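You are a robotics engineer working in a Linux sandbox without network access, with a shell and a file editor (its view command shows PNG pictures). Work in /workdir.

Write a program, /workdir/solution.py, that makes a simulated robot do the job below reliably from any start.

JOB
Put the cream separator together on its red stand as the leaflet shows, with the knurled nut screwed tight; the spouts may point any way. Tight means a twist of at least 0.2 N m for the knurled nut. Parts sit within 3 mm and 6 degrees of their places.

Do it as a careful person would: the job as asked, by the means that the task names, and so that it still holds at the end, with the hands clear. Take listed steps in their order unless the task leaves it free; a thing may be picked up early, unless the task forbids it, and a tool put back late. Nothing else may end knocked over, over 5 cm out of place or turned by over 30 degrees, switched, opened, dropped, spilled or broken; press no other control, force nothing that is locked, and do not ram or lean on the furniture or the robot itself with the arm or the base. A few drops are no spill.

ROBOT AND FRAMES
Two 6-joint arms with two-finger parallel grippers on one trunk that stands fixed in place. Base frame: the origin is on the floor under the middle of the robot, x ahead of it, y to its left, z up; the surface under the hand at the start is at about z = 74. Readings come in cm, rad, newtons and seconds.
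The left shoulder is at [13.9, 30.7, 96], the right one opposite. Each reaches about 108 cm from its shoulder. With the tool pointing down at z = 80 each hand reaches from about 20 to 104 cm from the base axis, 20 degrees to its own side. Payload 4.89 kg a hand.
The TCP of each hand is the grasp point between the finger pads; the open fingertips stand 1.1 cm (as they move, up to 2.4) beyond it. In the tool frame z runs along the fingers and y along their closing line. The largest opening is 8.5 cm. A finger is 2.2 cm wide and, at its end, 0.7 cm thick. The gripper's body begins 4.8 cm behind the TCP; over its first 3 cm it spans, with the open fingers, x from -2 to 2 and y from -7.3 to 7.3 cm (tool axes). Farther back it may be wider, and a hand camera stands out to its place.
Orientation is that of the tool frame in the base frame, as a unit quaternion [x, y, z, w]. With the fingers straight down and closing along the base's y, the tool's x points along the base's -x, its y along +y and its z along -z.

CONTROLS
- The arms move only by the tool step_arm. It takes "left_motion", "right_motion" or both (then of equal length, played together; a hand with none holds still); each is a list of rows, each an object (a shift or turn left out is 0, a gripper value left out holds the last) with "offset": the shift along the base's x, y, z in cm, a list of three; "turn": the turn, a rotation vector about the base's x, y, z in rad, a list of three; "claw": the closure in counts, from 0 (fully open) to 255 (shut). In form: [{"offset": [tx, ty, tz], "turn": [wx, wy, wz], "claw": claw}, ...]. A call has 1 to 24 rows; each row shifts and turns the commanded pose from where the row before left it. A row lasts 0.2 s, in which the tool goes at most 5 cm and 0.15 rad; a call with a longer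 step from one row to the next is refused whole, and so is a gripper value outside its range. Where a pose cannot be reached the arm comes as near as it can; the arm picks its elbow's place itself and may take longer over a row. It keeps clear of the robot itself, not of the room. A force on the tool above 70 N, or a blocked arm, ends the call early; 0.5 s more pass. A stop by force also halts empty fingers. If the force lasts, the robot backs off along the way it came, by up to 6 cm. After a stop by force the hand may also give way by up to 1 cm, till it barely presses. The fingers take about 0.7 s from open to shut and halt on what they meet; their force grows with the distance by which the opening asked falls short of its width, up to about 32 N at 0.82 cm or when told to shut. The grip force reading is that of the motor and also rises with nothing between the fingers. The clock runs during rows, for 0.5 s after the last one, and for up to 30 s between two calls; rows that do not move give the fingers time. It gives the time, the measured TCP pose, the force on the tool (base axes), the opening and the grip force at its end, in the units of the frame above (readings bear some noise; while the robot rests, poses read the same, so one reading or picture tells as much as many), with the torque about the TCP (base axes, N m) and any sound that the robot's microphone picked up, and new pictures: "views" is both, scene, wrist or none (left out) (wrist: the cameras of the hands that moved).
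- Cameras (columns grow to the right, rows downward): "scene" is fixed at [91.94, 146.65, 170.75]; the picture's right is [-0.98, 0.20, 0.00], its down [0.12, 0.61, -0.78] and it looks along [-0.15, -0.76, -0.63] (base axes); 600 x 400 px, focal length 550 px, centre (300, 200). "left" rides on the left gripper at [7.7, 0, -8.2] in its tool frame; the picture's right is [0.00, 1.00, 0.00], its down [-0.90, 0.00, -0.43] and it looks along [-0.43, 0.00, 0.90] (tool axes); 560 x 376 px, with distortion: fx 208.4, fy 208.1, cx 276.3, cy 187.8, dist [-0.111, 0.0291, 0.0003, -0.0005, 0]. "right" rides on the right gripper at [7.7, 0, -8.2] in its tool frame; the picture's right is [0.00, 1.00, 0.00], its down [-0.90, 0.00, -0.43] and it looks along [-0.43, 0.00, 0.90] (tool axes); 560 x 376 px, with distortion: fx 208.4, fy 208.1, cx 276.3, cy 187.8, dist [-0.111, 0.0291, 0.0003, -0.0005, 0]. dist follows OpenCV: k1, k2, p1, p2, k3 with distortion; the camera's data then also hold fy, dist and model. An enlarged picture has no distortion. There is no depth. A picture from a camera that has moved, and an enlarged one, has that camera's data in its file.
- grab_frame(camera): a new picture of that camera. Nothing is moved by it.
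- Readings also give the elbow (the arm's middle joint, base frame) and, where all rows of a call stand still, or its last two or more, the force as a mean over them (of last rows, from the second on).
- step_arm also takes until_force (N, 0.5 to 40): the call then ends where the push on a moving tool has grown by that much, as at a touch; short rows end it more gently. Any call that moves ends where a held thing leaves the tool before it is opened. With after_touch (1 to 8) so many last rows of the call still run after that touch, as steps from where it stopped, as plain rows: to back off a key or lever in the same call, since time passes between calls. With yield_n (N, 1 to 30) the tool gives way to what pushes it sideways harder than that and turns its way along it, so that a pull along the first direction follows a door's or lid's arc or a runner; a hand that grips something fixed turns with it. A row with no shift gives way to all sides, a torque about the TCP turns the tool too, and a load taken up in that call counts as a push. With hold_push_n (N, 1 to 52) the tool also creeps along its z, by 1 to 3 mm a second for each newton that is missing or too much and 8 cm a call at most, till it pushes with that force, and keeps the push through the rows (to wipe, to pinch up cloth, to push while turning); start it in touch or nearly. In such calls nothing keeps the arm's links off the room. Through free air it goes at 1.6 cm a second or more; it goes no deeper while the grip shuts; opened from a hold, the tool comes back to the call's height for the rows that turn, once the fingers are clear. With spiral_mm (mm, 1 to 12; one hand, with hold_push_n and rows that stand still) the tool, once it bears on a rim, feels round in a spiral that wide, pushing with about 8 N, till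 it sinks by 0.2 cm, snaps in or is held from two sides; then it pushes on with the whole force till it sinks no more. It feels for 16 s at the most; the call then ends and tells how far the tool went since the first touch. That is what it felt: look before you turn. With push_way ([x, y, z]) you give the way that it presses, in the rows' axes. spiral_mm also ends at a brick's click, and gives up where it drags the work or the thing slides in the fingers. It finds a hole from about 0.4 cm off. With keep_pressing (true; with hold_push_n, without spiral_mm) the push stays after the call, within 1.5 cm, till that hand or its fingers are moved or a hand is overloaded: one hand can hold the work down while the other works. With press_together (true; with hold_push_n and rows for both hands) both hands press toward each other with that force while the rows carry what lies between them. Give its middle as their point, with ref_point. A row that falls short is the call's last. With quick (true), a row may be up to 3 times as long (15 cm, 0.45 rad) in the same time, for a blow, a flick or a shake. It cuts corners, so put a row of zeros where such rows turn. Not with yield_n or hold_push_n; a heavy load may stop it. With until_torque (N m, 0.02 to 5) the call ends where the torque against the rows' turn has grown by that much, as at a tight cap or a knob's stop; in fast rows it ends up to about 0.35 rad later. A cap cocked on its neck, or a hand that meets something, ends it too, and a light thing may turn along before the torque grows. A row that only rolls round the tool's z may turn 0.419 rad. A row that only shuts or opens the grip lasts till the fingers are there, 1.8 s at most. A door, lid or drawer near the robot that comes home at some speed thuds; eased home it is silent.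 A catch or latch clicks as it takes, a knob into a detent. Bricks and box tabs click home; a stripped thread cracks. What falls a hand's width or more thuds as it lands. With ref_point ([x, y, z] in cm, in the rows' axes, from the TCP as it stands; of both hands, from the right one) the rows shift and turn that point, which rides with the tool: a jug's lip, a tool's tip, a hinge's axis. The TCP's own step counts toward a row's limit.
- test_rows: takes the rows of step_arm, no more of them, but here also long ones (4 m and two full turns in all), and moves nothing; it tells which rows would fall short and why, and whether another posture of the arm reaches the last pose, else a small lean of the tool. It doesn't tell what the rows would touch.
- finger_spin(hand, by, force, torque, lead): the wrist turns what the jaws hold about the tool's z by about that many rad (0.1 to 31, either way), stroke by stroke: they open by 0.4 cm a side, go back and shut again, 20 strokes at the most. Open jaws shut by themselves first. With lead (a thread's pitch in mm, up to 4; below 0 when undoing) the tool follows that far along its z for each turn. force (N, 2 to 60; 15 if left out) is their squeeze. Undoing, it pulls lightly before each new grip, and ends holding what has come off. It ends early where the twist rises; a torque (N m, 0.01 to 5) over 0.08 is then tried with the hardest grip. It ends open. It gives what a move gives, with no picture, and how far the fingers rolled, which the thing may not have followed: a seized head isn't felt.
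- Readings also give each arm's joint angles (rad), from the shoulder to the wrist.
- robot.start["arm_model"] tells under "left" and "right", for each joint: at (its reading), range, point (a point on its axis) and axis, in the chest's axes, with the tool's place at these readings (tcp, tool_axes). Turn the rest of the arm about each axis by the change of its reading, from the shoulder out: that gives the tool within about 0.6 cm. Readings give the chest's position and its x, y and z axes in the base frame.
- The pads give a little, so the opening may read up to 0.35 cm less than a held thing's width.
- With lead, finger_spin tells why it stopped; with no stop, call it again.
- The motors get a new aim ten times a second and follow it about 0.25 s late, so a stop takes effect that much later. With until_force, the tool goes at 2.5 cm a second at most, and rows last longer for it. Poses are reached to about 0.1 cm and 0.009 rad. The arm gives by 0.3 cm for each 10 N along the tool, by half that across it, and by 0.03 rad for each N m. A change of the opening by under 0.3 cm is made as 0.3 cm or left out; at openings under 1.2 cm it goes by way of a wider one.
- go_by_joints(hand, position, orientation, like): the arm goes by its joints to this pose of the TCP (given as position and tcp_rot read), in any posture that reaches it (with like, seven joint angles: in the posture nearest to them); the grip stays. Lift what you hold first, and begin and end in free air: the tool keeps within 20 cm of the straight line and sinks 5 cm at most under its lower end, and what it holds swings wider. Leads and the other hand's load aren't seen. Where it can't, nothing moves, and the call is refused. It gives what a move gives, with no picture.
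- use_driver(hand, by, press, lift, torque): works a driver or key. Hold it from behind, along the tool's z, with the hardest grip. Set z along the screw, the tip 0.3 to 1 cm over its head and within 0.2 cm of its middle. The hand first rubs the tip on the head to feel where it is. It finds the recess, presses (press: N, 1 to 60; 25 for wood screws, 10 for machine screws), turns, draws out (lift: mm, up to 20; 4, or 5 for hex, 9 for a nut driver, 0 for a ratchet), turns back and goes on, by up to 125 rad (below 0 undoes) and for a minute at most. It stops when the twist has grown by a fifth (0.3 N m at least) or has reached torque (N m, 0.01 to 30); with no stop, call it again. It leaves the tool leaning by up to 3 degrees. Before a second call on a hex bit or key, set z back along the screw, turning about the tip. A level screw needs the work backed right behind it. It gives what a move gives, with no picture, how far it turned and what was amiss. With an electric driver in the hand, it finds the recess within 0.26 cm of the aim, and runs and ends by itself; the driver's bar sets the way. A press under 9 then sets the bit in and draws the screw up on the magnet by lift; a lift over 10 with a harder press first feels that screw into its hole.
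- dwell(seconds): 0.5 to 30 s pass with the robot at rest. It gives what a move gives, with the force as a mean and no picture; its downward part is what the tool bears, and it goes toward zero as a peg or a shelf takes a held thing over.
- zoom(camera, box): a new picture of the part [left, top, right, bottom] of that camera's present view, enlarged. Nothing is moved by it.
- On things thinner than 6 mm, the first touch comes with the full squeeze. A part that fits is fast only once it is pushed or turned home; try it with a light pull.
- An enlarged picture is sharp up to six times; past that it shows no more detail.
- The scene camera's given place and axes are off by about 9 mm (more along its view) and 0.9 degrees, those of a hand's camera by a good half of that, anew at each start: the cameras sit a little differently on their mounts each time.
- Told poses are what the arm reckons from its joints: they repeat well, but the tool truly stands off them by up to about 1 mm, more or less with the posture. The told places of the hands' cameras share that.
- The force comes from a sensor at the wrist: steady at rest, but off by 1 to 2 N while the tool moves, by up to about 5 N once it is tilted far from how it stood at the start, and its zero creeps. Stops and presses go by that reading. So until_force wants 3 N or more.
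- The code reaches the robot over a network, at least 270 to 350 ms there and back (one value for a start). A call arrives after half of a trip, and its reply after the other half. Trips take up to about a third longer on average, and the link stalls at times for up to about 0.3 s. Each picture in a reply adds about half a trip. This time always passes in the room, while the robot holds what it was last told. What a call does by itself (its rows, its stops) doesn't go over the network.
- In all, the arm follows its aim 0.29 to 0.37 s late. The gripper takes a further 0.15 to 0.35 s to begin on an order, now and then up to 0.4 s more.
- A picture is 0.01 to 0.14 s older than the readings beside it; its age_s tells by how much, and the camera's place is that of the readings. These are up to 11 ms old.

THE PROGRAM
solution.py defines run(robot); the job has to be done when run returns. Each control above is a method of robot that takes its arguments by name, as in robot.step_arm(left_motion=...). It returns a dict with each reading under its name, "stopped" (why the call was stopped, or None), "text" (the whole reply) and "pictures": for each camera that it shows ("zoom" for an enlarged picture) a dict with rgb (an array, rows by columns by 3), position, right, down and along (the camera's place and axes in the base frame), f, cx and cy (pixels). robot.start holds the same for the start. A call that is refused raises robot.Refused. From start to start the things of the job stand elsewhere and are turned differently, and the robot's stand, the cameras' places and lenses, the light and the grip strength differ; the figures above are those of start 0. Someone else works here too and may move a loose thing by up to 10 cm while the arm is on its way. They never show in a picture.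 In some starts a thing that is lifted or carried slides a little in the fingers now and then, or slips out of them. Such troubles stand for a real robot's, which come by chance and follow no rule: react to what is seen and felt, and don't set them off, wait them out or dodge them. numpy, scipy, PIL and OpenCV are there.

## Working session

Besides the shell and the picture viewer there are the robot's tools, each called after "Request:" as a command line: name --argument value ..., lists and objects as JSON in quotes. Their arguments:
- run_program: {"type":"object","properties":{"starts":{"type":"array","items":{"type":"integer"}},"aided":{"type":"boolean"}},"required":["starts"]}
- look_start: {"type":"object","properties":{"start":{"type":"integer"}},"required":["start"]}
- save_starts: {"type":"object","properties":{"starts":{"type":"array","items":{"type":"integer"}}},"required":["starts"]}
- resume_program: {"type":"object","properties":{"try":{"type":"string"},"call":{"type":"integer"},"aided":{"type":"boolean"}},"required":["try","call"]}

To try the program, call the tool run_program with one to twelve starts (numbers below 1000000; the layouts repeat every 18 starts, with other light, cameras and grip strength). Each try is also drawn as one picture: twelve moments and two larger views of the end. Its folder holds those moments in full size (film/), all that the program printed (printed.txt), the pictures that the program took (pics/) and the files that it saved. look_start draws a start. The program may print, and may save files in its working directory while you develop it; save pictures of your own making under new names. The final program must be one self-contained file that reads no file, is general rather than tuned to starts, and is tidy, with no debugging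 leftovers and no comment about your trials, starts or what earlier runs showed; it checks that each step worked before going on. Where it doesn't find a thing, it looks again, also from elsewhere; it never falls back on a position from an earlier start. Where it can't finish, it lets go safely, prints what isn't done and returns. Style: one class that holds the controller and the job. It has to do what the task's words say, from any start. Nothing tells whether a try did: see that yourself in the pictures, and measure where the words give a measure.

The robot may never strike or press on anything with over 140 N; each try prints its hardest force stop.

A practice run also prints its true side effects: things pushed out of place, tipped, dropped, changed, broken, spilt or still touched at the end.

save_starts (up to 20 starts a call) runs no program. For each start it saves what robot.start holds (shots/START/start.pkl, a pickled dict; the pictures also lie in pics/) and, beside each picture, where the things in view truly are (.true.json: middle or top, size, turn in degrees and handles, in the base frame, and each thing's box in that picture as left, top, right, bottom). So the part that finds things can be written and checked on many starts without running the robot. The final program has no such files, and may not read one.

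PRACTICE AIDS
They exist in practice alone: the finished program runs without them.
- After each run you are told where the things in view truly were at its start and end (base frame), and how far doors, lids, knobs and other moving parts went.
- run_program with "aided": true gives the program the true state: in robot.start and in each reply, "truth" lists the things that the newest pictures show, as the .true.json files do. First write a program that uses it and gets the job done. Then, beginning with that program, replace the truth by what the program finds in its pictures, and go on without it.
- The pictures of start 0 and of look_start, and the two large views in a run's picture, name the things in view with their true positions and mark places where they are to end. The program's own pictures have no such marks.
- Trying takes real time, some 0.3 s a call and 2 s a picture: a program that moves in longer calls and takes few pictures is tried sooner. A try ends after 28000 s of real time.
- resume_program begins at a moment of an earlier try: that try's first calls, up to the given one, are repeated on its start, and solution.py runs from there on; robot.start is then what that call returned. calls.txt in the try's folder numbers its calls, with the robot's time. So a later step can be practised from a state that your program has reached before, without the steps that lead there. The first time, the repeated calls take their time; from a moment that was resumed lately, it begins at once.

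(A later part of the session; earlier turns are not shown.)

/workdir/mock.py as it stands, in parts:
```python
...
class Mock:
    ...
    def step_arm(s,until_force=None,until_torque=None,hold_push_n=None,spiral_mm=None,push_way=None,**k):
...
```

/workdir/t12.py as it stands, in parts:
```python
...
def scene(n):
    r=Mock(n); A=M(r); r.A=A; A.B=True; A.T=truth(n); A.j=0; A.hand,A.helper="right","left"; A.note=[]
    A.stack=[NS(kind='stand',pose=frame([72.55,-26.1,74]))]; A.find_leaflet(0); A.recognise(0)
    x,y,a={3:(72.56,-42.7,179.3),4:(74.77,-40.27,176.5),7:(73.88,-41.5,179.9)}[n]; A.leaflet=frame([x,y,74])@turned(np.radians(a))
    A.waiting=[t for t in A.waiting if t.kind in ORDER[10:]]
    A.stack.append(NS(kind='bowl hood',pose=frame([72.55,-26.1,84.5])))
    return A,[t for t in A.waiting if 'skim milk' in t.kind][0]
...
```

```bash
cd /workdir; for n in 9 10 11 12 13; do echo "== $n"; grep -E "DROP|FALLEN|GIVEUP|Traceback|Error" runs/014_start$n/log.txt | cut -c1-230; done; tail -20 runs/014_start9/log.txt | cut -c1-200
```

```text
== 9
 37    74 DROP skim milk spout 0 [108.15  50.12  98.1 ]
 70   140 DROP cream spout 1 [77.35 49.61 98.67]
 98   188 DROP float chamber 2 [ 72.29  59.44 102.49]
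107   196 FALLEN float chamber [72.24 54.14 74.  ] None best q 0.47 12 s TRUE [ 99.8 214.9] [0.0, 4.7] tilt 0 yaw -162.0
122   228 GIVEUP the float chamber is nowhere to be seen
122   228 Traceback (most recent call last):
== 10
 43    91 DROP skim milk spout 2 [104.71  54.17 105.77]
 80   165 DROP cream spout 3 [ 80.51  45.47 101.83]
118   231 DROP float chamber 4 [ 68.33  61.88 103.  ]
144   285 DROP float 3 [55.33 57.18 99.88]
153   296 FALLEN float [58.27 51.54 73.98] None best q 0.41 11 s TRUE [17.6 23.7] [-1.5, 4.4] tilt 143 yaw 69.0
168   329 GIVEUP the float is nowhere to be seen
177   348 DROP milk tank 2 [ 84.24  51.37 103.52]
205   399 DROP tap plug 2 [ 53.21  -1.44 111.5 ]
== 11
 37    71 DROP skim milk spout 4 [ 97.2   52.93 112.44]
 69   133 DROP cream spout 0 [79.49 48.21 93.84]
 96   179 DROP float chamber 1 [75.24 59.09 99.33]
121   228 DROP float 5 [ 65.1   52.48 101.14]
130   237 FALLEN float [64.64 48.72 74.01] None best q 0.38 11 s TRUE [24.7 95.2] [0.0, 2.8] tilt 0 yaw -155.0
145   268 GIVEUP the float is nowhere to be seen
154   288 DROP milk tank 4 [ 78.92  53.47 109.1 ]
179   336 DROP tap plug 4 [ 50.69  -5.78 118.24]
188   347 FALLEN tap plug [50.74 -5.82 74.01] (array([45.87, -9.17, 77.26]), 'low 73.90 tilt 127') best q 0.55 21 s TRUE [45.3 -9.2] [73.5, 76.0] tilt 87 yaw 35.0
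188   347 GIVEUP the tap plug could not be fitted
== 12
 37    72 DROP skim milk spout 1 [103.09  55.83  96.92]
 70   138 DROP cream spout 2 [ 88.12  36.97 101.8 ]
103   190 DROP float chamber 3 [ 79.56  51.48 100.8 ]
127   236 DROP float 2 [ 63.91  45.73 100.78]
152   291 DROP milk tank 1 [ 76.66  69.89 100.82]
179   339 DROP tap plug 1 [ 50.71  -0.1  108.12]
234   451 GIVEUP the plug does not sit upright in the tank
== 13
 37    73 DROP skim milk spout 3 [102.69  49.7  101.02]
 69   140 DROP cream spout 4 [ 84.77  37.24 101.78]
 97   188 DROP float chamber 0 [78.29 52.89 96.36]
122   237 DROP float 4 [ 66.06  48.21 105.03]
147   288 DROP milk tank 3 [ 77.7   56.64 106.28]
174   338 DROP tap plug 3 [ 45.88  -1.83 114.81]
122   228 GIVEUP the float chamber is nowhere to be seen
122   228 ADD float
122   228 Traceback (most recent call last):
  File "solution.py", line 1576, in run
    try: d.run()
         ~~~~~^^
  File "solution.py", line 1442, in run
    self.add(kind)
    ~~~~~~~~^^^^^^
  File "solution.py", line 1547, in add
    try: super().add(kind)
         ~~~~~~~~~~~^^^^^^
  File "solution.py", line 1295, in add
    thing.goal = self.seat_of(kind)
                 ~~~~~~~~~~~~^^^^^^
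  File "solution.py", line 862, in seat_of
    guide = next(thing for thing in self.stack if thing.kind == PARTS[kind]['onto'])
StopIteration

122   228 END
```

```bash
cd /workdir; awk '$1>=128 && $1<=152' runs/014_start1/log.txt | cut -c1-210; echo; awk '$1>=36 && $1<=56' runs/014_start0/log.txt | cut -c1-210; cat t11.py; cat montage.py; ls runs/014_start1/pics | head -80 | tr '\n' ' '
```

```text
129   252    play l 6 force=8 [42.85 10.79 77.84] F 0.2 0.7 -0.8 T -0.1 0.02 -0.01 gap 7.24 
130   254    play l 1 [42.84 10.8  77.86] F -0.1 0.5 -0.9 T -0.08 -0.03 0.0 gap 5.68 
132   259    text heard: thud
134   262    play l 1 [ 53.98  20.03 101.72] F -0.4 0.9 -1.5 T -0.12 -0.05 -0.02 gap 0.0 
134   262 DROP skimming disc 6 [ 53.98  20.03 101.72]
134   262 PRINT Trying again: the skimming disc slipped from the fingers
137   264 recognise skimming 104.5,50.2 MISSING []
137   264   grip skimming disc [104.14  50.33  76.3    2.88   0.     0.4 ]
140   273    fit skimming disc q0.08 [105.62  50.1   74.03] d [ 1.1  -0.13  0.  ] tilt [0. 0.] TRUE [69.7 32.9] [83.9, 86.0] tilt 0 yaw -131.0
140   273    fit skimming disc q0.07 [105.5   49.94  73.9 ] d [ 0.98 -0.29 -0.12] tilt [-4.3  3.1] TRUE [69.7 32.9] [83.9, 86.0] tilt 0 yaw -131.0
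140   273 PRINT Trying again: the skimming disc is not where it was
144   282 recognise  MISSING ['skimming disc']
147   286 recognise  MISSING ['skimming disc']
150   290 recognise  MISSING ['skimming disc']
150   290 FALLEN skimming disc [104.52  50.23  74.02] (array([113.79,  48.75,  78.3 ]), 'low 76.76 tilt 135') best q 0.71 19 s TRUE [69.7 32.9] [83.9, 86.0] tilt 0 yaw -131.0
150   290 PRINT Trying again: the skimming disc is out of reach
150   290 PRINT Trying again: the skimming disc is out of reach
150   290 PRINT Trying again: the skimming disc is out of reach
150   290 PRINT Trying again: the skimming disc is out of reach
150   290 PRINT Trying again: the skimming disc is out of reach
150   290 GIVEUP the skimming disc could not be fitted
150   290 ADD necked disc
150   290   grip necked disc [37.62  4.03 81.12 -0.    0.   -0.  ]
152   315    fit necked disc q0.87 [37.64  4.06 76.42] d [ 0.02  0.03 -0.05] tilt [-0. -0.] TRUE [37.7  4. ] [76.4, 80.0] tilt 0 yaw -127.0

 36    70    fit bowl bottom q0.77 [69.72 32.94 82.44] d [ 0.05  0.01 -0.06] tilt [-0.1  0. ] TRUE [69.7 32.9] [82.5, 91.8] tilt 0 yaw -145.0
 36    70   inspect bowl bottom True miss [ 0.05  0.01 -0.06]
 36    70 ADD rubber ring
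 36    70   grip rubber ring [63.42  2.2  78.07 -2.34  0.    0.8 ]
 38    77    fit rubber ring q0.89 [61.59  5.46 75.96] d [ 0.09  0.12 -0.04] tilt [-0. -0.] TRUE [61.5  5.4] [76.0, 76.3] tilt 0 yaw -134.0
 40    81    play l 4 force=8 [63.49  2.38 78.08] F 0.2 -0.2 -1.0 T 0.08 -0.07 -0.02 gap 1.8 
 41    83    play l 1 [63.58  2.35 78.04] F -0.2 -0.1 -0.9 T 0.07 -0.1 -0.05 gap 0.53 
 45    89    play l 1 [63.54  2.36 95.87] F 0.4 -0.5 -1.3 T 0.13 -0.08 0.0 gap 0.0 
 45    89 DROP rubber ring 0 [63.54  2.36 95.87]
 45    89 PRINT Trying again: the rubber ring slipped from the fingers
 48    94    heading rubber ring 0 aw -138.0
 48    94 recognise rubber r 62.4,5.3 MISSING []
 48    94   grip rubber ring [59.76  2.76 76.52 -1.05  0.    0.8 ]
 50    98    fit rubber ring q0.52 [62.15  6.21 74.  ] d [-0.25  0.87  0.01] tilt [ 0. -0.] TRUE [62.   5.3] [76.0, 76.3] tilt 0 yaw -138.0
 50    98    fit rubber ring q0.90 [62.02  5.49 75.72] d [-0.38  0.15  1.72] tilt [ 0.3 -0.8] TRUE [62.   5.3] [76.0, 76.3] tilt 0 yaw -138.0
 50    98   grip rubber ring [65.56  4.57 77.84 -1.56  0.02  0.8 ]
 52   102    fit rubber ring q0.87 [61.96  5.51 75.76] d [-0.05  0.01  0.04] tilt [ 0.3 -0.8] TRUE [62.   5.3] [76.0, 76.3] tilt 0 yaw -138.0
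 54   106    play l 4 force=8 [65.55  4.5  78.45] F -0.7 -0.2 0.2 T 0.13 -0.05 -0.06 gap 1.8 | STOP row 4 (left hand): the force on the tool cha
 55   108 PRINT Trying again: the fingers met something over the rubber ring
 55   108   grip rubber ring [65.51  4.58 77.88 -1.56  0.02  0.8 ]
from vt import *
import os,warnings; warnings.simplefilter("ignore")
np.set_printoptions(precision=2,suppress=True,linewidth=200)
def restore(n,run,state):
    A=make(n); vars(A).update({k:v for k,v in pickle.load(open(f'runs/{run}_start{n}/{state}','rb')).items()}); return A
def views_of(lst): return [NS(**v,fields={}) for v in lst]
if __name__=='__main__':
  import glob
  for n in (0,1,5,8):
    A=restore(n,'010',os.path.basename(sorted(glob.glob(f'runs/010_start{n}/state*'))[0])); S=pickle.load(open(f'runs/010_start{n}/seen.pkl','rb')); V_=views_of(S[0])
    print('start',n,len(V_))
    for kind,p,a in truth(n):
        foot=np.array(p,float)
        near=sorted((v for v in V_ if A.in_sight(v,foot[None]+UP*extent(kind)[1])[0]),key=lambda v:norm(A.eye(v)[:2,3]-foot[:2])/v.focal[0])[:3]
        pose,q=A.fit(kind,frame(foot),near,(.3,.3,0,0,0,0),tries=60)
        r,h,t=TINTS[kind]; ang=np.arange(24)*np.pi/12; around=np.r_[pose[:2,3],74]+circle(extent(kind)[0]+2,0,ang)
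        f=[np.nanmedian(A.colours(v,carry(pose,circle(r,h,ang)),[(kind,pose)]),0)-np.nanmedian(A.colours(v,around,[(kind,pose)]),0) for v in near]
        print(f'  {kind:16s} q{q:.2f} tint {A.tint_match(kind,pose,near):.2f}',np.nanmean(f,0),t,len(near))
import sys, cv2, numpy as np
def montage(files,out,cols=2,scale=1.0,label=True):
    ims=[]
    for f in files:
        im=cv2.imread(f) if isinstance(f,str) else f
        if scale!=1: im=cv2.resize(im,None,fx=scale,fy=scale,interpolation=cv2.INTER_AREA if scale<1 else cv2.INTER_CUBIC)
        if label and isinstance(f,str): cv2.putText(im,f.split('/')[-1][:-4],(3,14),0,0.45,(0,255,255),1)
        ims.append(im)
    H=max(i.shape[0] for i in ims);W=max(i.shape[1] for i in ims)
    R=-(-len(ims)//cols)
    M=np.zeros((R*H,cols*W,3),np.uint8)
    for k,i in enumerate(ims): M[k//cols*H:k//cols*H+i.shape[0],k%cols*W:k%cols*W+i.shape[1]]=i
    cv2.imwrite(out,M)
if __name__=='__main__':
    montage(sys.argv[4:],sys.argv[1],int(sys.argv[2]),float(sys.argv[3]))
000_left.json 000_left.png 000_right.json 000_right.png 000_scene.json 000_scene.png 004_left.json 004_left.png 005_zoom.json 005_zoom.png 007_left.json 007_left.png 008_zoom.json 008_zoom.png 011_left.json 011_left.png 012_zoom.json 012_zoom.png 014_zoom.json 014_zoom.png 017_zoom.json 017_zoom.png 019_zoom.json 019_zoom.png 022_zoom.json 022_zoom.png 024_left.json 024_left.png 025_zoom.json 025_zoom.png 028_left.json 028_left.png 029_zoom.json 029_zoom.png 032_zoom.json 032_zoom.png 044_left.json 044_left.png 045_zoom.json 045_zoom.png 047_zoom.json 047_zoom.png 055_zoom.json 055_zoom.png 061_zoom.json 061_zoom.png 064_zoom.json 064_zoom.png 075_left.json 075_left.png 076_zoom.json 076_zoom.png 079_zoom.json 079_zoom.png 086_zoom.json 086_zoom.png 094_zoom.json 094_zoom.png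 097_zoom.json 097_zoom.png 108_left.json 108_left.png 109_zoom.json 109_zoom.png 111_zoom.json 111_zoom.png 118_zoom.json 118_zoom.png 124_zoom.json 124_zoom.png 127_zoom.json 127_zoom.png 137_left.json 137_left.png 139_zoom.json 139_zoom.png 141_zoom.json 141_zoom.png 148_zoom.json 148_zoom.png 
```

```bash
cd /workdir; awk '$1>=170' runs/014_start12/log.txt | cut -c1-200 | head -60
```

```text
170   322    fit milk tank q0.92 [69.77 33.14 94.87] d [ 0.06  0.21 -0.2 ] tilt [-0.1 -1.1] TRUE [69.6 33.1] [95.1, 103.0] tilt 0 yaw -134.0
170   322   inspect milk tank True miss [ 0.06  0.21 -0.2 ]
170   322 ADD tap plug
170   322   grip tap plug [50.64 -0.15 84.92  0.   -0.    0.  ]
172   326    fit tap plug q0.78 [50.77 -0.1  74.78] d [ 0.13  0.05 -0.02] tilt [-0.  0.] TRUE [50.7 -0.1] [74.8, 84.3] tilt 0 yaw -132.0
174   331    play l 4 force=8 [50.74 -0.14 84.82] F 0.9 -0.4 0.2 T 0.05 0.13 0.02 gap 4.0 
175   332    play l 1 [50.77 -0.15 84.86] F 0.8 -0.8 -0.1 T 0.01 0.09 0.01 gap 1.8 
177   336    text heard: thud
179   339    play l 1 [ 50.71  -0.1  108.12] F 1.1 -0.6 -0.4 T 0.08 0.16 0.0 gap 0.0 
179   339 DROP tap plug 1 [ 50.71  -0.1  108.12]
179   339 PRINT Trying again: the tap plug slipped from the fingers
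182   342 recognise tap plug 50.6,-0.1 MISSING []
182   342   grip tap plug [50.65 -0.09 84.92 -1.05 -0.   -0.  ]
184   345    fit tap plug q0.77 [50.65 -0.07 74.77] d [ 0.    0.02 -0.03] tilt [-0.  0.] TRUE [50.6 -0.1] [74.8, 84.3] tilt 0 yaw -139.0
186   350    play l 4 force=8 [50.64 -0.07 84.87] F 1.6 -0.5 0.4 T 0.05 0.25 0.0 gap 4.0 
187   352    play l 1 [50.64 -0.07 84.87] F 1.6 -0.4 0.3 T 0.06 0.19 0.01 gap 1.8 
190   359    fit tap plug q0.67 [ 69.66  33.12 105.25] d [ 0.03 -0.11 -0.04] tilt [-0.7 -0.1] TRUE [69.6 33.2] [105.3, 114.8] tilt 0 yaw -138.0
193   369    play l 23 force=12 [ 69.66  33.13 107.16] F 1.6 -0.9 -0.3 T 0.07 0.2 0.01 gap 1.8 | STOP row 20 (left hand): the force on the tool ch
193   369   lowered True foot over table 23.03 seat 22.30
194   369    fit tap plug q0.53 [69.78 33.03 97.  ] d [ 0.04 -0.18 -0.02] tilt [-1.  -0.4] TRUE [69.7 33.1] [97.1, 106.6] tilt 2 yaw -140.0
197   378    play l 19 force=38 [ 69.73  33.16 106.48] F 0.9 -0.6 0.3 T 0.08 0.14 0.03 gap 0.0 
199   380    fit tap plug q0.05 [69.61 33.16 96.24] d [-0.04  0.01 -0.06] tilt [-0.3 -0.8] TRUE [66.9  7.4] [79.8, 84.6] tilt 73 yaw -43.0
201   383    fit tap plug q0.25 [69.43 33.19 96.19] d [-0.22  0.05 -0.11] tilt [ 0.  -2.3] TRUE [66.9  7.4] [79.8, 84.6] tilt 73 yaw -43.0
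201   383    fit tap plug q0.42 [70.16 32.88 95.45] d [ 0.51 -0.26 -1.84] tilt [-2.6 -7.5] TRUE [66.9  7.4] [79.8, 84.6] tilt 73 yaw -43.0
201   383   inspect tap plug False miss [ 0.51 -0.26 -0.84]
203   388    play l 5 force=8 [ 68.95  33.37 105.16] F 0.6 -0.8 0.2 T 0.09 0.1 0.02 gap 4.0 
204   390    play l 1 [ 68.95  33.37 105.17] F 0.7 -0.2 0.5 T 0.01 0.11 0.02 gap 0.0 
208   401    play l 19 force=38 [ 69.6   33.09 106.37] F 1.2 -0.3 0.5 T 0.03 0.19 0.02 gap 0.0 
210   402    fit tap plug q-0.08 [69.65 33.14 96.3 ] d [0. 0. 0.] tilt [-0. -0.] TRUE [66.9  7.4] [79.8, 84.6] tilt 73 yaw -43.0
212   405    fit tap plug q0.25 [69.51 33.22 96.15] d [-0.13  0.07 -0.15] tilt [ 0.2 -2.8] TRUE [66.9  7.4] [79.8, 84.6] tilt 73 yaw -43.0
212   405    fit tap plug q0.32 [69.68 33.25 95.32] d [ 0.03  0.11 -1.98] tilt [-0.1 -4.4] TRUE [66.9  7.4] [79.8, 84.6] tilt 73 yaw -43.0
212   405   inspect tap plug False miss [-0.13  0.07 -0.15]
214   410    play l 5 force=8 [ 69.04  33.2  105.94] F 1.2 -0.2 0.6 T 0.02 0.19 0.02 gap 4.0 
215   412    play l 1 [ 69.05  33.2  105.95] F 0.7 -0.4 0.5 T 0.05 0.12 0.03 gap 0.0 
219   423    play l 19 force=38 [ 69.63  33.16 106.45] F 1.1 -0.6 0.8 T 0.07 0.16 0.02 gap 0.0 
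221   425    fit tap plug q-0.07 [69.65 33.14 96.3 ] d [0. 0. 0.] tilt [ 0. -0.] TRUE [66.9  7.4] [79.8, 84.6] tilt 73 yaw -43.0
223   427    fit tap plug q0.23 [69.54 33.26 96.16] d [-0.1   0.11 -0.14] tilt [ 0.5 -2.8] TRUE [66.9  7.4] [79.8, 84.6] tilt 73 yaw -43.0
223   427    fit tap plug q0.45 [70.51 32.6  98.91] d [ 0.86 -0.55  1.61] tilt [ -5.2 -12.6] TRUE [66.9  7.4] [79.8, 84.6] tilt 73 yaw -43.0
223   427   inspect tap plug False miss [ 0.86 -0.55  2.61]
225   432    play l 5 force=8 [ 68.42  33.38 108.48] F 0.8 -0.6 0.6 T 0.06 0.13 0.02 gap 4.0 
226   434    play l 1 [ 68.43  33.38 108.44] F 0.7 -0.3 0.3 T 0.04 0.11 0.02 gap 0.0 
230   447    play l 20 force=38 [ 69.67  33.16 106.41] F 1.0 -0.4 0.6 T 0.06 0.16 0.03 gap 0.0 
232   449    fit tap plug q-0.07 [69.65 33.14 96.3 ] d [0. 0. 0.] tilt [-0. -0.] TRUE [66.9  7.4] [79.8, 84.6] tilt 73 yaw -43.0
234   451    fit tap plug q0.24 [69.51 33.22 96.17] d [-0.14  0.08 -0.13] tilt [ 0.7 -3. ] TRUE [66.9  7.4] [79.8, 84.6] tilt 73 yaw -43.0
234   451    fit tap plug q0.31 [70.13 32.92 95.5 ] d [ 0.48 -0.22 -1.8 ] tilt [-1.8 -7.7] TRUE [66.9  7.4] [79.8, 84.6] tilt 73 yaw -43.0
234   451   inspect tap plug False miss [-0.14  0.08 -0.13]
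234   451 GIVEUP the plug does not sit upright in the tank
234   451 PRINT The separator is put together.
236   456 END
```

View /workdir/runs/014_start12/film.png

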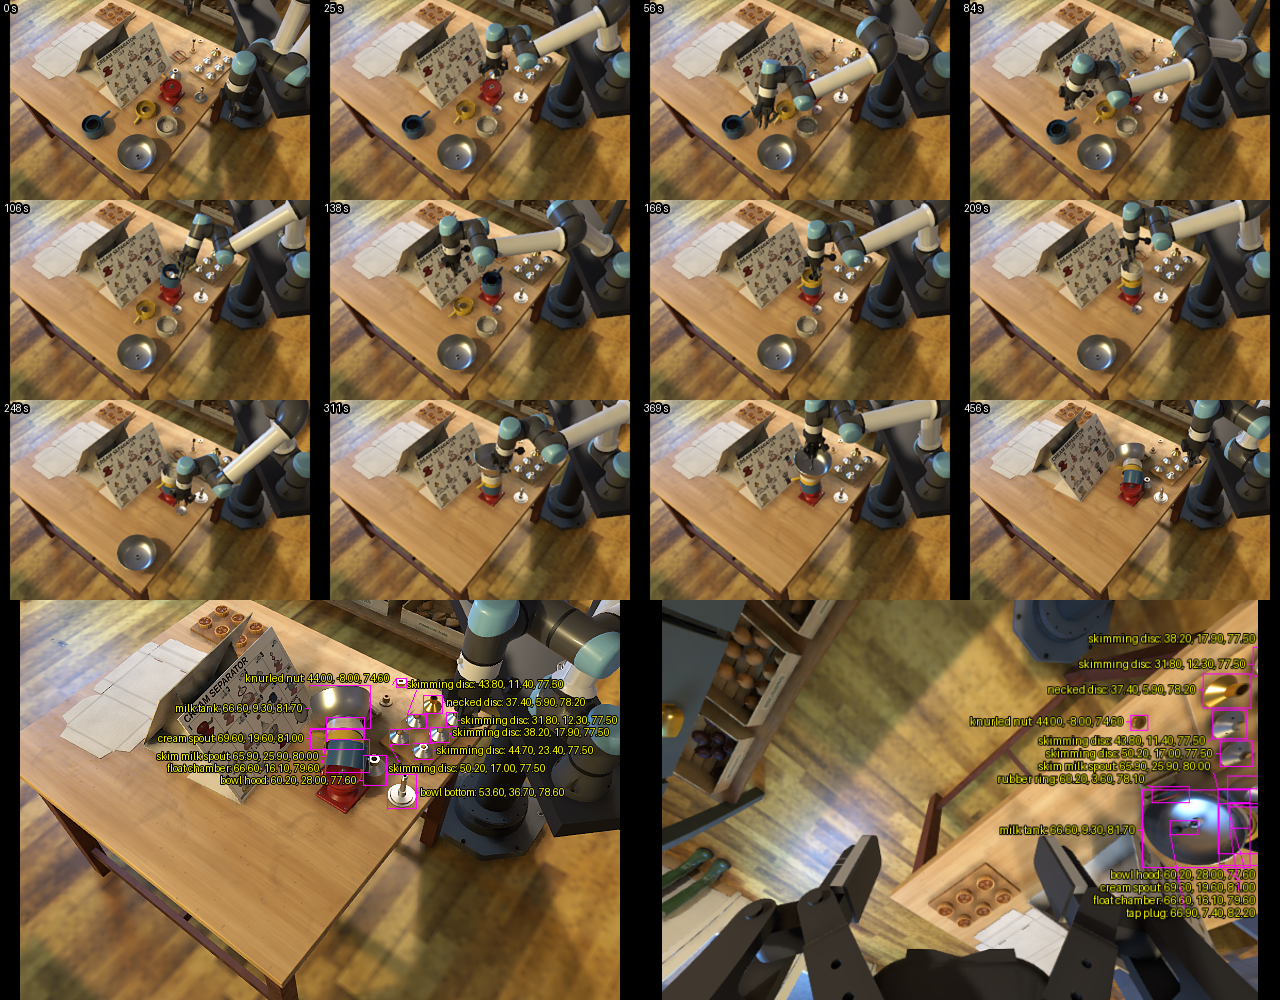

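```bash
cd /workdir; grep -E "^ *(19[0-9]|20[0-1])\b" runs/014_start12/calls.txt | cut -c1-420; ls runs/014_start12/film runs/014_start12 | tr '\n' ' '; grep -E "inspect|lowered" runs/014_start12/log.txt | cut -c1-150 | head -14
```

```text
190 359.6 s zoom
191 360.9 s step_arm
192 362.1 s step_arm
193 368.8 s step_arm
194 369.1 s zoom
195 371.5 s step_arm
196 373.2 s step_arm
197 378.1 s step_arm
198 379.9 s step_arm
199 380.2 s zoom
200 382.8 s step_arm
201 383.1 s zoom
runs/014_start12: calls.txt f018_stand.png f027_skimmilks.png f030_skimmilks.png f044_skimmilks.png f047_skimmilks.png f053_skimmilks.png f058_skimmilks.png f061_creamspou.png f063_creamspou.png f076_creamspou.png f078_creamspou.png f084_creamspou.png f089_creamspou.png f091_floatcham.png f096_floatcham.png f108_floatcham.png f114_floatcham.png f118_floatcham.png f120_float.png f132_float.png f139_float.png f143_float.png f145_milktank.png f157_milktank.png f163_milktank.png f168_milktank.png f170_milktank.png f172_tapplug.png f184_tapplug.png f190_tapplug.png f194_tapplug.png f199_tapplug.png f201_tapplug.png f210_tapplug.png f212_tapplug.png f221_tapplug.png f223_tapplug.png f232_tapplug.png f234_tapplug.png fallen.pkl film film.png fits.pkl log.txt pics printed.txt seen.pkl solution.py state024_skimmilkspout.pkl state058_creamspout.pkl state089_floatchamber.pkl state118_float.pkl state143_milktank.pkl state170_tapplug.pkl state236_end.pkl  runs/014_start12/film: 00_0s.png 01_25s.png 02_56s.png 03_84s.png 04_106s.png 05_138s.png 06_166s.png 07_209s.png 08_248s.png 09_311s.png 10_369s.png 11_456s.png  56   114   lowered False foot over table 8.27 seat 8.12
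 58   116   inspect skim milk spout True miss [-0.1   0.03 -0.12]
 87   164   lowered False foot over table 14.59 seat 14.50
 89   166   inspect cream spout True miss [-0.01  0.02 -0.13]
116   214   lowered False foot over table 17.18 seat 17.03
118   216   inspect float chamber True miss [ 0.11  0.   -0.14]
141   271   lowered True foot over table 18.36 seat 18.55
143   274   inspect float True miss [ 0.01  0.02 -0.19]
166   317   lowered False foot over table 21.22 seat 21.08
170   322   inspect milk tank True miss [ 0.06  0.21 -0.2 ]
193   369   lowered True foot over table 23.03 seat 22.30
201   383   inspect tap plug False miss [ 0.51 -0.26 -0.84]
212   405   inspect tap plug False miss [-0.13  0.07 -0.15]
223   427   inspect tap plug False miss [ 0.86 -0.55  2.61]
```

```bash
cd /workdir; cat > solution.py <<'EOF'
import numpy as np, cv2
np.set_printoptions(precision=2, suppress=True)
def run(robot):
    def show(tag, r):
        T = {t['name']: t for t in r.get('truth') or []}
        print(tag, round(r['time_s'], 1), r['left_position'], r['left_wrist_force'], r['left_finger_gap'], (r['stopped'] or '')[:30],
              [(k[:4], T[k]['centre'], T[k]['tilt']) for k in ('tap plug', 'milk tank', 'skim milk spout') if k in T])
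    def step(tag, rows, **k):
        r = robot.step_arm(left_motion=rows, views='scene', **k); show(tag, r); return r
    r = step('open', [{'claw': 135}, {}] + [{'offset': [0, 0, 2.5]}] * 2)
    p = np.array(r['left_position'])
    r = step('over', [{'offset': (np.array([69.72, 33.16, 111.5]) - p).tolist(), 'claw': 255}, {}, {}, {}])
    r = step('down', [{'offset': [0, 0, -1.1]}] * 2, until_force=38)
    for i in range(7):
        r = step('press', [{'offset': [0, 0, -.2]}] * 2, until_force=38)
EOF
```

```text
(no output)
```

Request:
resume_program --try "014_start12" --call 194 --aided true

```text
start 12: the program ran to its end; ended at 386 s after 10 calls; force stops 0; side effects: none; picture: runs/015_start12/film.png
truly, at the start (base frame, cm): bowl bottom middle [53.6, 36.7, 78.6], turned -155.0 degrees; rubber ring middle [59.9, 4.0, 76.1], turned -146.0 degrees; skimming disc middle [44.7, 23.4, 77.5], turned -139.0 degrees; skimming disc middle [38.2, 17.9, 77.5], turned -139.0 degrees; skimming disc middle [31.8, 12.3, 77.5], turned -139.0 degrees; skimming disc middle [50.2, 17.0, 77.5], turned -139.0 degrees; skimming disc middle [43.8, 11.4, 77.5], turned -139.0 degrees; necked disc middle [37.4, 5.9, 78.2], turned -139.0 degrees; bowl hood middle [65.5, 20.5, 77.6], turned -155.0 degrees; skim milk spout middle [110.3, 47.4, 77.5], turned -138.0 degrees; cream spout middle [86.6, 43.1, 75.6], turned 48.0 degrees; float chamber middle [75.2, 53.5, 76.3], turned -152.0 degrees; float middle [68.2, 43.2, 75.4], turned -126.0 degrees; milk tank middle [91.4, 67.9, 77.9], turned -131.0 degrees; tap plug middle [50.7, -0.1, 79.5], turned -132.0 degrees; knurled nut middle [44.0, -8.0, 74.6], turned -142.0 degrees
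truly, at the end (base frame, cm): bowl bottom middle [53.6, 36.7, 78.6], turned -155.0 degrees; rubber ring middle [60.2, 3.6, 78.1], turned -161.0 degrees; skimming disc middle [44.7, 23.4, 77.5], turned -139.0 degrees; skimming disc middle [38.2, 17.9, 77.5], turned -139.0 degrees; skimming disc middle [31.8, 12.3, 77.5], turned -139.0 degrees; skimming disc middle [50.2, 17.0, 77.5], turned -139.0 degrees; skimming disc middle [43.8, 11.4, 77.5], turned -139.0 degrees; necked disc middle [37.4, 5.9, 78.2], turned -139.0 degrees; bowl hood middle [60.2, 28.0, 77.6], turned -137.0 degrees; skim milk spout middle [65.9, 25.9, 80.0], turned -156.0 degrees; cream spout middle [69.6, 19.6, 81.0], turned -7.0 degrees; float chamber middle [66.6, 16.1, 79.6], turned 172.0 degrees; float middle [66.5, 15.4, 79.2], turned 74.0 degrees; milk tank middle [66.6, 9.3, 81.7], turned -104.0 degrees; tap plug middle [66.9, 7.4, 82.2], turned -43.0 degrees; knurled nut middle [44.0, -8.0, 74.6], turned -142.0 degrees
open 371.6 [69.6, 33.15, 112.07] [1.1, -0.8, -0.4] 3.96  [('tap ', [67.3, 7.3, 82.2], 76), ('milk', [67.0, 9.3, 81.8], 72), ('skim', [65.9, 24.7, 80.8], 67)]
over 373.5 [69.75, 33.1, 111.54] [0.8, -0.6, 0.1] 0.0  [('tap ', [66.9, 7.4, 82.2], 73), ('milk', [66.6, 9.3, 81.7], 69), ('skim', [65.9, 25.9, 80.0], 58)]
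down 375.4 [69.73, 33.12, 109.33] [0.4, -0.6, 0.8] 0.0  [('tap ', [66.9, 7.4, 82.2], 73), ('milk', [66.6, 9.3, 81.7], 69), ('skim', [65.9, 25.9, 80.0], 58)]
press 376.9 [69.73, 33.09, 108.96] [1.3, -1.3, 0.5] 0.0  [('tap ', [66.9, 7.4, 82.2], 73), ('milk', [66.6, 9.3, 81.7], 69), ('skim', [65.9, 25.9, 80.0], 58)]
press 378.4 [69.73, 33.11, 108.56] [0.9, -0.9, 1.0] 0.0  [('tap ', [66.9, 7.4, 82.2], 73), ('milk', [66.6, 9.3, 81.7], 69), ('skim', [65.9, 25.9, 80.0], 58)]
press 379.9 [69.72, 33.13, 108.13] [0.6, -0.6, 0.1] 0.0  [('tap ', [66.9, 7.4, 82.2], 73), ('milk', [66.6, 9.3, 81.7], 69), ('skim', [65.9, 25.9, 80.0], 58)]
press 381.4 [69.75, 33.11, 107.74] [0.8, -0.4, 0.2] 0.0  [('tap ', [66.9, 7.4, 82.2], 73), ('milk', [66.6, 9.3, 81.7], 69), ('skim', [65.9, 25.9, 80.0], 58)]
press 382.9 [69.72, 33.11, 107.33] [0.8, -1.3, 0.3] 0.0  [('tap ', [66.9, 7.4, 82.2], 73), ('milk', [66.6, 9.3, 81.7], 69), ('skim', [65.9, 25.9, 80.0], 58)]
press 384.4 [69.7, 33.11, 106.94] [1.1, -0.6, 0.3] 0.0  [('tap ', [66.9, 7.4, 82.2], 73), ('milk', [66.6, 9.3, 81.7], 69), ('skim', [65.9, 25.9, 80.0], 58)]
press 385.8 [69.7, 33.13, 106.54] [1.2, -0.6, 0.4] 0.0  [('tap ', [66.9, 7.4, 82.2], 73), ('milk', [66.6, 9.3, 81.7], 69), ('skim', [65.9, 25.9, 80.0], 58)]
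```

```bash
cd /workdir; cat > solution.py <<'EOF'
import numpy as np, cv2
np.set_printoptions(precision=2, suppress=True)
def run(robot):
    def show(tag, r):
        T = {t['name']: t for t in r.get('truth') or []}
        print(tag, round(r['time_s'], 1), r['left_position'], r['left_wrist_force'], r['left_torque'], r['left_finger_gap'], (r['stopped'] or '')[:30],
              [(k[:4], T[k]['centre'], T[k]['tilt']) for k in ('tap plug', 'milk tank', 'float chamber', 'cream spout', 'skim milk spout') if k in T])
    def step(tag, rows, **k):
        r = robot.step_arm(left_motion=rows, views='both', **k); show(tag, r); return r
    r = step('still', [{}])
    print(r['left_tcp_rot'])
    r = step('open', [{'claw': 135}])
    r = step('still', [{}])
    r = step('up', [{'offset': [0, 0, 2.5]}])
    r = step('up', [{'offset': [0, 0, 2.5]}])
EOF
```

```text
(no output)
```

Request:
resume_program --try "014_start12" --call 194 --aided true

```text
start 12: the program ran to its end; ended at 377 s after 5 calls; force stops 0; side effects: none; picture: runs/016_start12/film.png
truly, at the start (base frame, cm): bowl bottom middle [53.6, 36.7, 78.6], turned -155.0 degrees; rubber ring middle [59.9, 4.0, 76.1], turned -146.0 degrees; skimming disc middle [44.7, 23.4, 77.5], turned -139.0 degrees; skimming disc middle [38.2, 17.9, 77.5], turned -139.0 degrees; skimming disc middle [31.8, 12.3, 77.5], turned -139.0 degrees; skimming disc middle [50.2, 17.0, 77.5], turned -139.0 degrees; skimming disc middle [43.8, 11.4, 77.5], turned -139.0 degrees; necked disc middle [37.4, 5.9, 78.2], turned -139.0 degrees; bowl hood middle [65.5, 20.5, 77.6], turned -155.0 degrees; skim milk spout middle [110.3, 47.4, 77.5], turned -138.0 degrees; cream spout middle [86.6, 43.1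, 75.6], turned 48.0 degrees; float chamber middle [75.2, 53.5, 76.3], turned -152.0 degrees; float middle [68.2, 43.2, 75.4], turned -126.0 degrees; milk tank middle [91.4, 67.9, 77.9], turned -131.0 degrees; tap plug middle [50.7, -0.1, 79.5], turned -132.0 degrees; knurled nut middle [44.0, -8.0, 74.6], turned -142.0 degrees
truly, at the end (base frame, cm): bowl bottom middle [53.6, 36.7, 78.6], turned -155.0 degrees; rubber ring middle [60.0, 4.1, 76.8], turned -148.0 degrees; skimming disc middle [44.7, 23.4, 77.5], turned -139.0 degrees; skimming disc middle [38.2, 17.9, 77.5], turned -139.0 degrees; skimming disc middle [31.8, 12.3, 77.5], turned -139.0 degrees; skimming disc middle [50.2, 17.0, 77.5], turned -139.0 degrees; skimming disc middle [43.8, 11.4, 77.5], turned -139.0 degrees; necked disc middle [37.4, 5.9, 78.2], turned -139.0 degrees; bowl hood middle [63.2, 23.4, 77.6], turned -155.0 degrees; skim milk spout middle [66.8, 25.9, 82.1], turned -115.0 degrees; cream spout middle [64.1, 18.1, 81.6], turned 17.0 degrees; float chamber middle [64.2, 14.6, 79.5], turned -160.0 degrees; milk tank middle [67.5, 8.4, 81.5], turned -91.0 degrees; tap plug middle [68.8, 6.8, 82.0], turned -33.0 degrees; knurled nut middle [44.0, -8.0, 74.6], turned -142.0 degrees; separator leaflet middle [92.9, 11.3, 87.3], turned -129.0 degrees
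still 370.4 [69.68, 33.12, 107.15] [1.9, -0.7, -0.2] [0.15, 0.16, 0.02] 1.76  [('tap ', [69.7, 33.1, 101.8], 2), ('milk', [69.7, 33.1, 99.8], 7), ('floa', [70.1, 31.8, 93.9], 1), ('crea', [72.7, 31.9, 90.4], 4), ('skim', [68.6, 29.6, 85.5], 9)]
[0.502, 0.865, 0.008, -0.002]
open 372.3 [69.58, 33.14, 107.16] [1.2, -1.0, 0.6] [0.14, 0.18, 0.02] 3.96  [('tap ', [74.3, 26.9, 100.1], 21), ('milk', [73.9, 27.6, 98.3], 16), ('floa', [72.8, 29.0, 93.0], 16), ('crea', [74.6, 30.1, 89.5], 16), ('skim', [69.9, 28.4, 85.0], 22)]
still 373.7 [69.58, 33.14, 107.16] [1.4, -1.1, 0.7] [0.15, 0.2, 0.02] 3.96  [('tap ', [68.8, 6.8, 82.0], 73), ('milk', [67.5, 8.4, 81.5], 68), ('floa', [64.2, 14.6, 79.5], 90), ('crea', [64.1, 18.1, 81.6], 89), ('skim', [66.8, 25.9, 82.1], 39)]
up 375.2 [69.57, 33.15, 109.62] [0.7, -0.5, -0.2] [0.06, 0.11, 0.0] 3.96  [('tap ', [68.8, 6.8, 82.0], 73), ('milk', [67.5, 8.4, 81.5], 68), ('floa', [64.2, 14.6, 79.5], 90), ('crea', [64.1, 18.1, 81.6], 89), ('skim', [66.8, 25.9, 82.1], 39)]
up 376.6 [69.6, 33.17, 112.04] [1.4, -0.8, 0.1] [0.1, 0.19, 0.01] 3.96  [('tap ', [68.8, 6.8, 82.0], 73), ('milk', [67.5, 8.4, 81.5], 68), ('floa', [64.2, 14.6, 79.5], 90), ('crea', [64.1, 18.1, 81.6], 89), ('skim', [66.8, 25.9, 82.1], 39)]
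```

```bash
cd /workdir; for d in runs/013_start* runs/014_start10 runs/014_start13; do echo "== $d"; grep -A40 "ADD tap plug" $d/log.txt | grep -E "force=12|lowered|force=38|spiral|push" | cut -c1-170 | sed 's/the force on the tool.*//' ; done
```

```text
== runs/013_start18
281   658    play l 23 force=12 [ 69.61  32.89 107.82] F -0.1 0.0 0.4 T 0.13 -0.05 -0.01 gap 1.79 | STOP row 15 (left hand): 
281   658   lowered True foot over table 23.79 seat 22.30
286   685    play l 19 force=38 [ 69.81  32.67 108.14] F -0.1 -2.1 34.2 T -0.03 -0.05 -0.03 gap 0.0 
== runs/013_start20
298   676    play l 23 force=12 [ 69.56  32.89 106.44] F 1.0 -1.0 0.6 T 0.11 0.14 0.01 gap 1.78 | STOP row 23 (left hand): 
298   676   lowered True foot over table 22.37 seat 22.30
302   686    play l 19 force=38 [ 69.59  32.81 108.1 ] F -0.1 -1.6 32.9 T -0.01 0.11 0.03 gap 0.0 
== runs/013_start21
== runs/013_start22
305   740    play r 23 force=12 [ 72.7  -25.76 108.32] F 0.0 -0.7 1.0 T 0.14 0.06 0.01 gap 1.81 | STOP row 12 (right hand): 
305   740   lowered True foot over table 24.10 seat 22.30
310   768    play r 20 force=38 [ 72.63 -25.98 108.16] F -1.8 -1.3 33.8 T 0.05 0.14 0.03 gap 0.0 
== runs/013_start23
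271   650    play l 23 force=12 [ 69.71  32.75 106.39] F 0.3 0.9 10.5 T -0.06 -0.02 0.06 gap 1.79 
271   650   lowered False foot over table 22.36 seat 22.30
275   660    play l 19 force=38 [ 69.66  32.66 108.16] F -2.8 -1.7 35.1 T -0.07 -0.01 0.06 gap 0.0 
== runs/013_start24
274   636    play l 23 force=12 [ 69.72  33.14 108.27] F -0.8 0.0 1.7 T -0.01 -0.14 0.0 gap 1.81 | STOP row 13 (left hand): 
274   636   lowered True foot over table 24.14 seat 22.30
279   650    play l 20 force=38 [ 69.63  33.21 108.26] F -3.8 0.7 37.5 T 0.07 0.0 0.0 gap 0.0 
== runs/013_start25
318   788    play r 23 force=12 [ 72.47 -25.98 106.48] F -1.0 0.2 10.6 T -0.12 0.1 0.0 gap 1.8 
318   788   lowered False foot over table 22.32 seat 22.30
322   798    play r 19 force=38 [ 72.59 -26.   108.17] F -0.2 0.3 32.9 T -0.03 0.04 0.01 gap 0.0 
== runs/013_start27
309   714    play l 23 force=12 [ 69.38  33.08 108.23] F 0.2 -0.1 0.5 T 0.01 0.03 0.0 gap 1.79 | STOP row 12 (left hand): 
309   714   lowered True foot over table 24.21 seat 22.30
314   731    play l 20 force=38 [ 69.28  32.7  108.13] F 0.5 0.8 33.5 T 0.21 0.04 -0.01 gap 0.0 
== runs/013_start32
306   707    play l 23 force=12 [ 69.72  32.9  106.51] F -0.8 -0.1 11.5 T -0.01 0.05 0.02 gap 1.78 
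306   707   lowered False foot over table 22.40 seat 22.30
310   717    play l 19 force=38 [ 69.73  32.93 108.17] F -3.0 0.1 35.0 T 0.03 0.09 0.04 gap 0.0 
== runs/013_start33
273   664    play l 23 force=12 [ 69.73  33.05 107.12] F -0.3 -0.8 0.2 T 0.09 -0.12 0.04 gap 1.79 | STOP row 18 (left hand): 
273   664   lowered True foot over table 23.19 seat 22.30
277   674    play l 19 force=38 [ 69.68  33.06 108.22] F -3.8 0.1 35.8 T 0.06 0.09 0.05 gap 0.0 
== runs/013_start34
== runs/013_start35
283   670    play l 23 force=12 [ 69.6   32.83 106.37] F -1.3 -0.1 11.1 T 0.05 -0.08 0.03 gap 1.8 
283   670   lowered False foot over table 22.36 seat 22.30
287   680    play l 19 force=38 [ 69.65  32.82 108.18] F -3.7 1.4 34.5 T -0.09 0.02 0.05 gap 0.0 
== runs/014_start10
219   428    play l 23 force=12 [ 69.54  33.12 108.18] F 0.5 0.2 1.6 T -0.02 0.02 0.01 gap 1.81 | STOP row 13 (left hand): 
219   428   lowered True foot over table 24.06 seat 22.30
224   445    play l 19 force=38 [ 69.43  32.9  108.18] F -2.5 0.9 36.8 T -0.01 0.16 0.0 gap 0.0 
== runs/014_start13
189   370    play l 23 force=12 [ 69.6   33.15 106.43] F -1.5 -0.9 10.9 T 0.14 0.08 0.01 gap 1.82 
189   370   lowered False foot over table 22.29 seat 22.30
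193   380    play l 19 force=38 [ 69.73  33.09 108.16] F 0.3 -1.3 34.5 T 0.18 0.08 0.02 gap 0.0 
```

```bash
cd /workdir; ls runs/016_start12/pics | tr '\n' ' '; python3 - <<'EOF'
import cv2,glob
f=sorted(glob.glob('/workdir/runs/016_start12/pics/*scene.png'))
print(f)
ims=[cv2.resize(cv2.imread(x)[90:260,290:440],None,fx=3,fy=3,interpolation=cv2.INTER_CUBIC) for x in f[:3]]
import numpy as np
cv2.imwrite('/workdir/tmp/a.png',np.hstack(ims))
EOF
```

```text
231_zoom.json 231_zoom.png 232_left.json 232_left.png 232_scene.json 232_scene.png 233_left.json 233_left.png 233_scene.json 233_scene.png 234_left.json 234_left.png 234_scene.json 234_scene.png 235_left.json 235_left.png 235_scene.json 235_scene.png 236_left.json 236_left.png 236_scene.json 236_scene.png ['/workdir/runs/016_start12/pics/232_scene.png', '/workdir/runs/016_start12/pics/233_scene.png', '/workdir/runs/016_start12/pics/234_scene.png', '/workdir/runs/016_start12/pics/235_scene.png', '/workdir/runs/016_start12/pics/236_scene.png']
```

View /workdir/tmp/a.png

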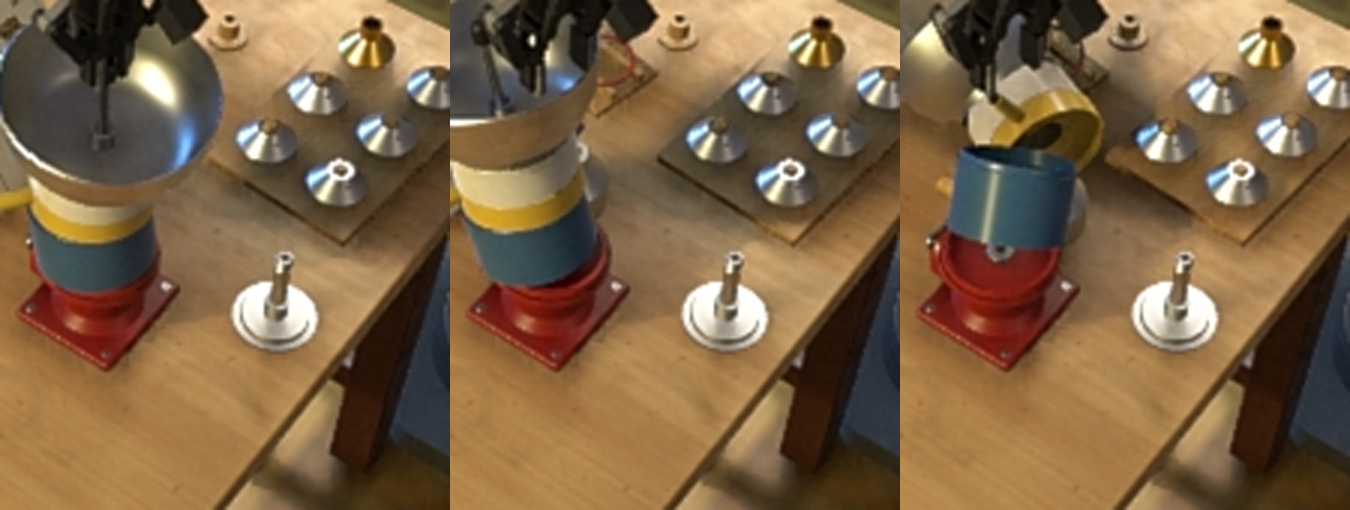

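```bash
cd /workdir; cat > solution.py <<'EOF'
import numpy as np, cv2
np.set_printoptions(precision=2, suppress=True)
def run(robot):
    def show(tag, r):
        T = {t['name']: t for t in r.get('truth') or []}
        print(tag, r['left_position'], r['left_wrist_force'], (r['stopped'] or '')[:30],
              *[f"{k[:2]}{T[k]['centre']}{T[k]['tilt']}".replace(' ', '') for k in ('tap plug', 'milk tank', 'float chamber', 'cream spout', 'skim milk spout') if k in T])
    def step(tag, rows, **k):
        r = robot.step_arm(left_motion=rows, views='scene', **k); show(tag, r); return r
    r = step('a', [{'offset': [0, 0, -6.6 / 5]}] * 5)
    for i in range(10):
        r = step('b', [{'offset': [0, 0, -.14]}] * 2)
EOF
```

```text
(no output)
```

Request:
resume_program --try "014_start12" --call 192 --aided true

```text
start 12: the program ran to its end; ended at 379 s after 11 calls; force stops 0; side effects: sep plug is still touched; picture: runs/017_start12/film.png
truly, at the start (base frame, cm): bowl bottom middle [53.6, 36.7, 78.6], turned -155.0 degrees; rubber ring middle [59.9, 4.0, 76.1], turned -146.0 degrees; skimming disc middle [44.7, 23.4, 77.5], turned -139.0 degrees; skimming disc middle [38.2, 17.9, 77.5], turned -139.0 degrees; skimming disc middle [31.8, 12.3, 77.5], turned -139.0 degrees; skimming disc middle [50.2, 17.0, 77.5], turned -139.0 degrees; skimming disc middle [43.8, 11.4, 77.5], turned -139.0 degrees; necked disc middle [37.4, 5.9, 78.2], turned -139.0 degrees; bowl hood middle [65.5, 20.5, 77.6], turned -155.0 degrees; skim milk spout middle [110.3, 47.4, 77.5], turned -138.0 degrees; cream spout middle [86.6, 43.1, 75.6], turned 48.0 degrees; float chamber middle [75.2, 53.5, 76.3], turned -152.0 degrees; float middle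 [68.2, 43.2, 75.4], turned -126.0 degrees; milk tank middle [91.4, 67.9, 77.9], turned -131.0 degrees; tap plug middle [50.7, -0.1, 79.5], turned -132.0 degrees; knurled nut middle [44.0, -8.0, 74.6], turned -142.0 degrees
truly, at the end (base frame, cm): bowl bottom middle [53.2, 36.8, 78.6], turned -155.0 degrees; rubber ring middle [59.9, 4.0, 76.1], turned -146.0 degrees; skimming disc middle [44.6, 23.6, 77.5], turned -145.0 degrees; skimming disc middle [38.2, 17.9, 77.5], turned -139.0 degrees; skimming disc middle [31.8, 12.3, 77.5], turned -139.0 degrees; skimming disc middle [50.1, 17.0, 77.5], turned -159.0 degrees; skimming disc middle [43.8, 11.4, 77.5], turned -139.0 degrees; necked disc middle [37.3, 5.9, 78.2], turned -139.0 degrees; bowl hood middle [65.8, 20.3, 77.6], turned -156.0 degrees; skim milk spout middle [60.6, 30.2, 78.9], turned -59.0 degrees; cream spout middle [59.4, 23.6, 81.4], turned -36.0 degrees; float chamber middle [54.5, 22.8, 79.5], turned 132.0 degrees; float middle [45.5, 19.8, 76.6], turned -65.0 degrees; milk tank middle [69.6, 33.5, 98.2], turned -154.0 degrees; tap plug middle [69.6, 33.3, 100.7], turned -139.0 degrees; knurled nut middle [44.0, -8.0, 74.6], turned -142.0 degrees
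a [69.61, 33.14, 108.85] [0.8, -0.1, 0.4]  ta[69.6,33.3,103.5]1 mi[69.6,33.1,99.0]0 fl[69.6,33.0,93.4]0 cr[71.6,34.3,90.1]0 sk[67.8,30.6,85.6]0
b [69.6, 33.14, 108.63] [0.7, -0.7, -0.2]  ta[69.6,33.3,103.3]1 mi[69.6,33.1,99.0]0 fl[69.6,33.0,93.4]0 cr[71.6,34.3,90.1]0 sk[67.8,30.6,85.6]0
b [69.6, 33.16, 108.32] [0.9, -0.7, 0.3]  ta[69.6,33.3,103.0]1 mi[69.6,33.1,99.0]0 fl[69.6,33.0,93.4]0 cr[71.6,34.3,90.1]0 sk[67.8,30.6,85.6]0
b [69.58, 33.12, 107.99] [0.5, -1.4, 0.5]  ta[69.6,33.2,102.7]1 mi[69.6,33.1,99.0]0 fl[69.6,33.0,93.4]0 cr[71.6,34.3,90.1]0 sk[67.8,30.6,85.6]0
b [69.62, 33.12, 107.73] [0.8, -0.7, -1.0]  ta[69.5,33.3,102.4]2 mi[69.5,33.5,100.0]4 fl[66.6,31.4,93.4]14 cr[69.5,32.0,90.8]14 sk[66.8,29.2,84.6]17
b [69.63, 33.15, 107.36] [0.6, -0.6, -2.1]  ta[69.5,33.3,102.1]2 mi[69.5,33.6,99.6]4 fl[54.5,22.8,79.5]90 cr[59.4,23.6,81.4]90 sk[60.6,30.2,78.9]111
b [69.64, 33.14, 107.08] [0.8, -1.0, -2.5]  ta[69.6,33.3,101.8]2 mi[69.5,33.6,99.3]4 fl[54.5,22.8,79.5]90 cr[59.4,23.6,81.4]90 sk[60.6,30.2,78.9]111
b [69.63, 33.16, 106.84] [0.8, -0.5, -2.0]  ta[69.6,33.3,101.6]2 mi[69.5,33.6,99.1]4 fl[54.5,22.8,79.5]90 cr[59.4,23.6,81.4]90 sk[60.6,30.2,78.9]111
b [69.63, 33.17, 106.57] [1.3, -0.4, -2.3]  ta[69.6,33.3,101.3]2 mi[69.5,33.6,98.8]4 fl[54.5,22.8,79.5]90 cr[59.4,23.6,81.4]90 sk[60.6,30.2,78.9]111
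b [69.67, 33.19, 106.28] [1.2, -0.3, -2.2]  ta[69.6,33.3,101.0]2 mi[69.6,33.6,98.5]4 fl[54.5,22.8,79.5]90 cr[59.4,23.6,81.4]90 sk[60.6,30.2,78.9]111
b [69.65, 33.1, 106.0] [0.8, -1.1, -2.3]  ta[69.6,33.3,100.7]2 mi[69.6,33.5,98.2]4 fl[54.5,22.8,79.5]90 cr[59.4,23.6,81.4]90 sk[60.6,30.2,78.9]111
```

```bash
cd /workdir; cat > e7.py <<'EOF'
import numpy as np, cv2
np.set_printoptions(precision=2, suppress=True)
def run(robot):
    def show(tag, r):
        T = {t['name']: t for t in r.get('truth') or []}
        print(tag, r['left_position'], r['left_wrist_force'], (r['stopped'] or '')[:30],
              *[f"{k[:2]}{T[k]['centre']}{T[k]['tilt']}".replace(' ', '') for k in ('tap plug', 'milk tank', 'float chamber', 'skim milk spout') if k in T])
    def step(tag, rows, **k):
        r = robot.step_arm(left_motion=rows, views='scene', **k); show(tag, r); return r
    EXP
EOF
python3 - <<'EOF'
s=open('/workdir/e7.py').read()
open('/workdir/solution.py','w').write(s.replace('EXP','''r = step('a', [{'offset': [0, -.04, -7.3 / 5]}] * 5)
    for i in range(10):
        r = step('b', [{'offset': [0, 0, -.1]}] * 2)'''))
EOF
```

```text
(no output)
```

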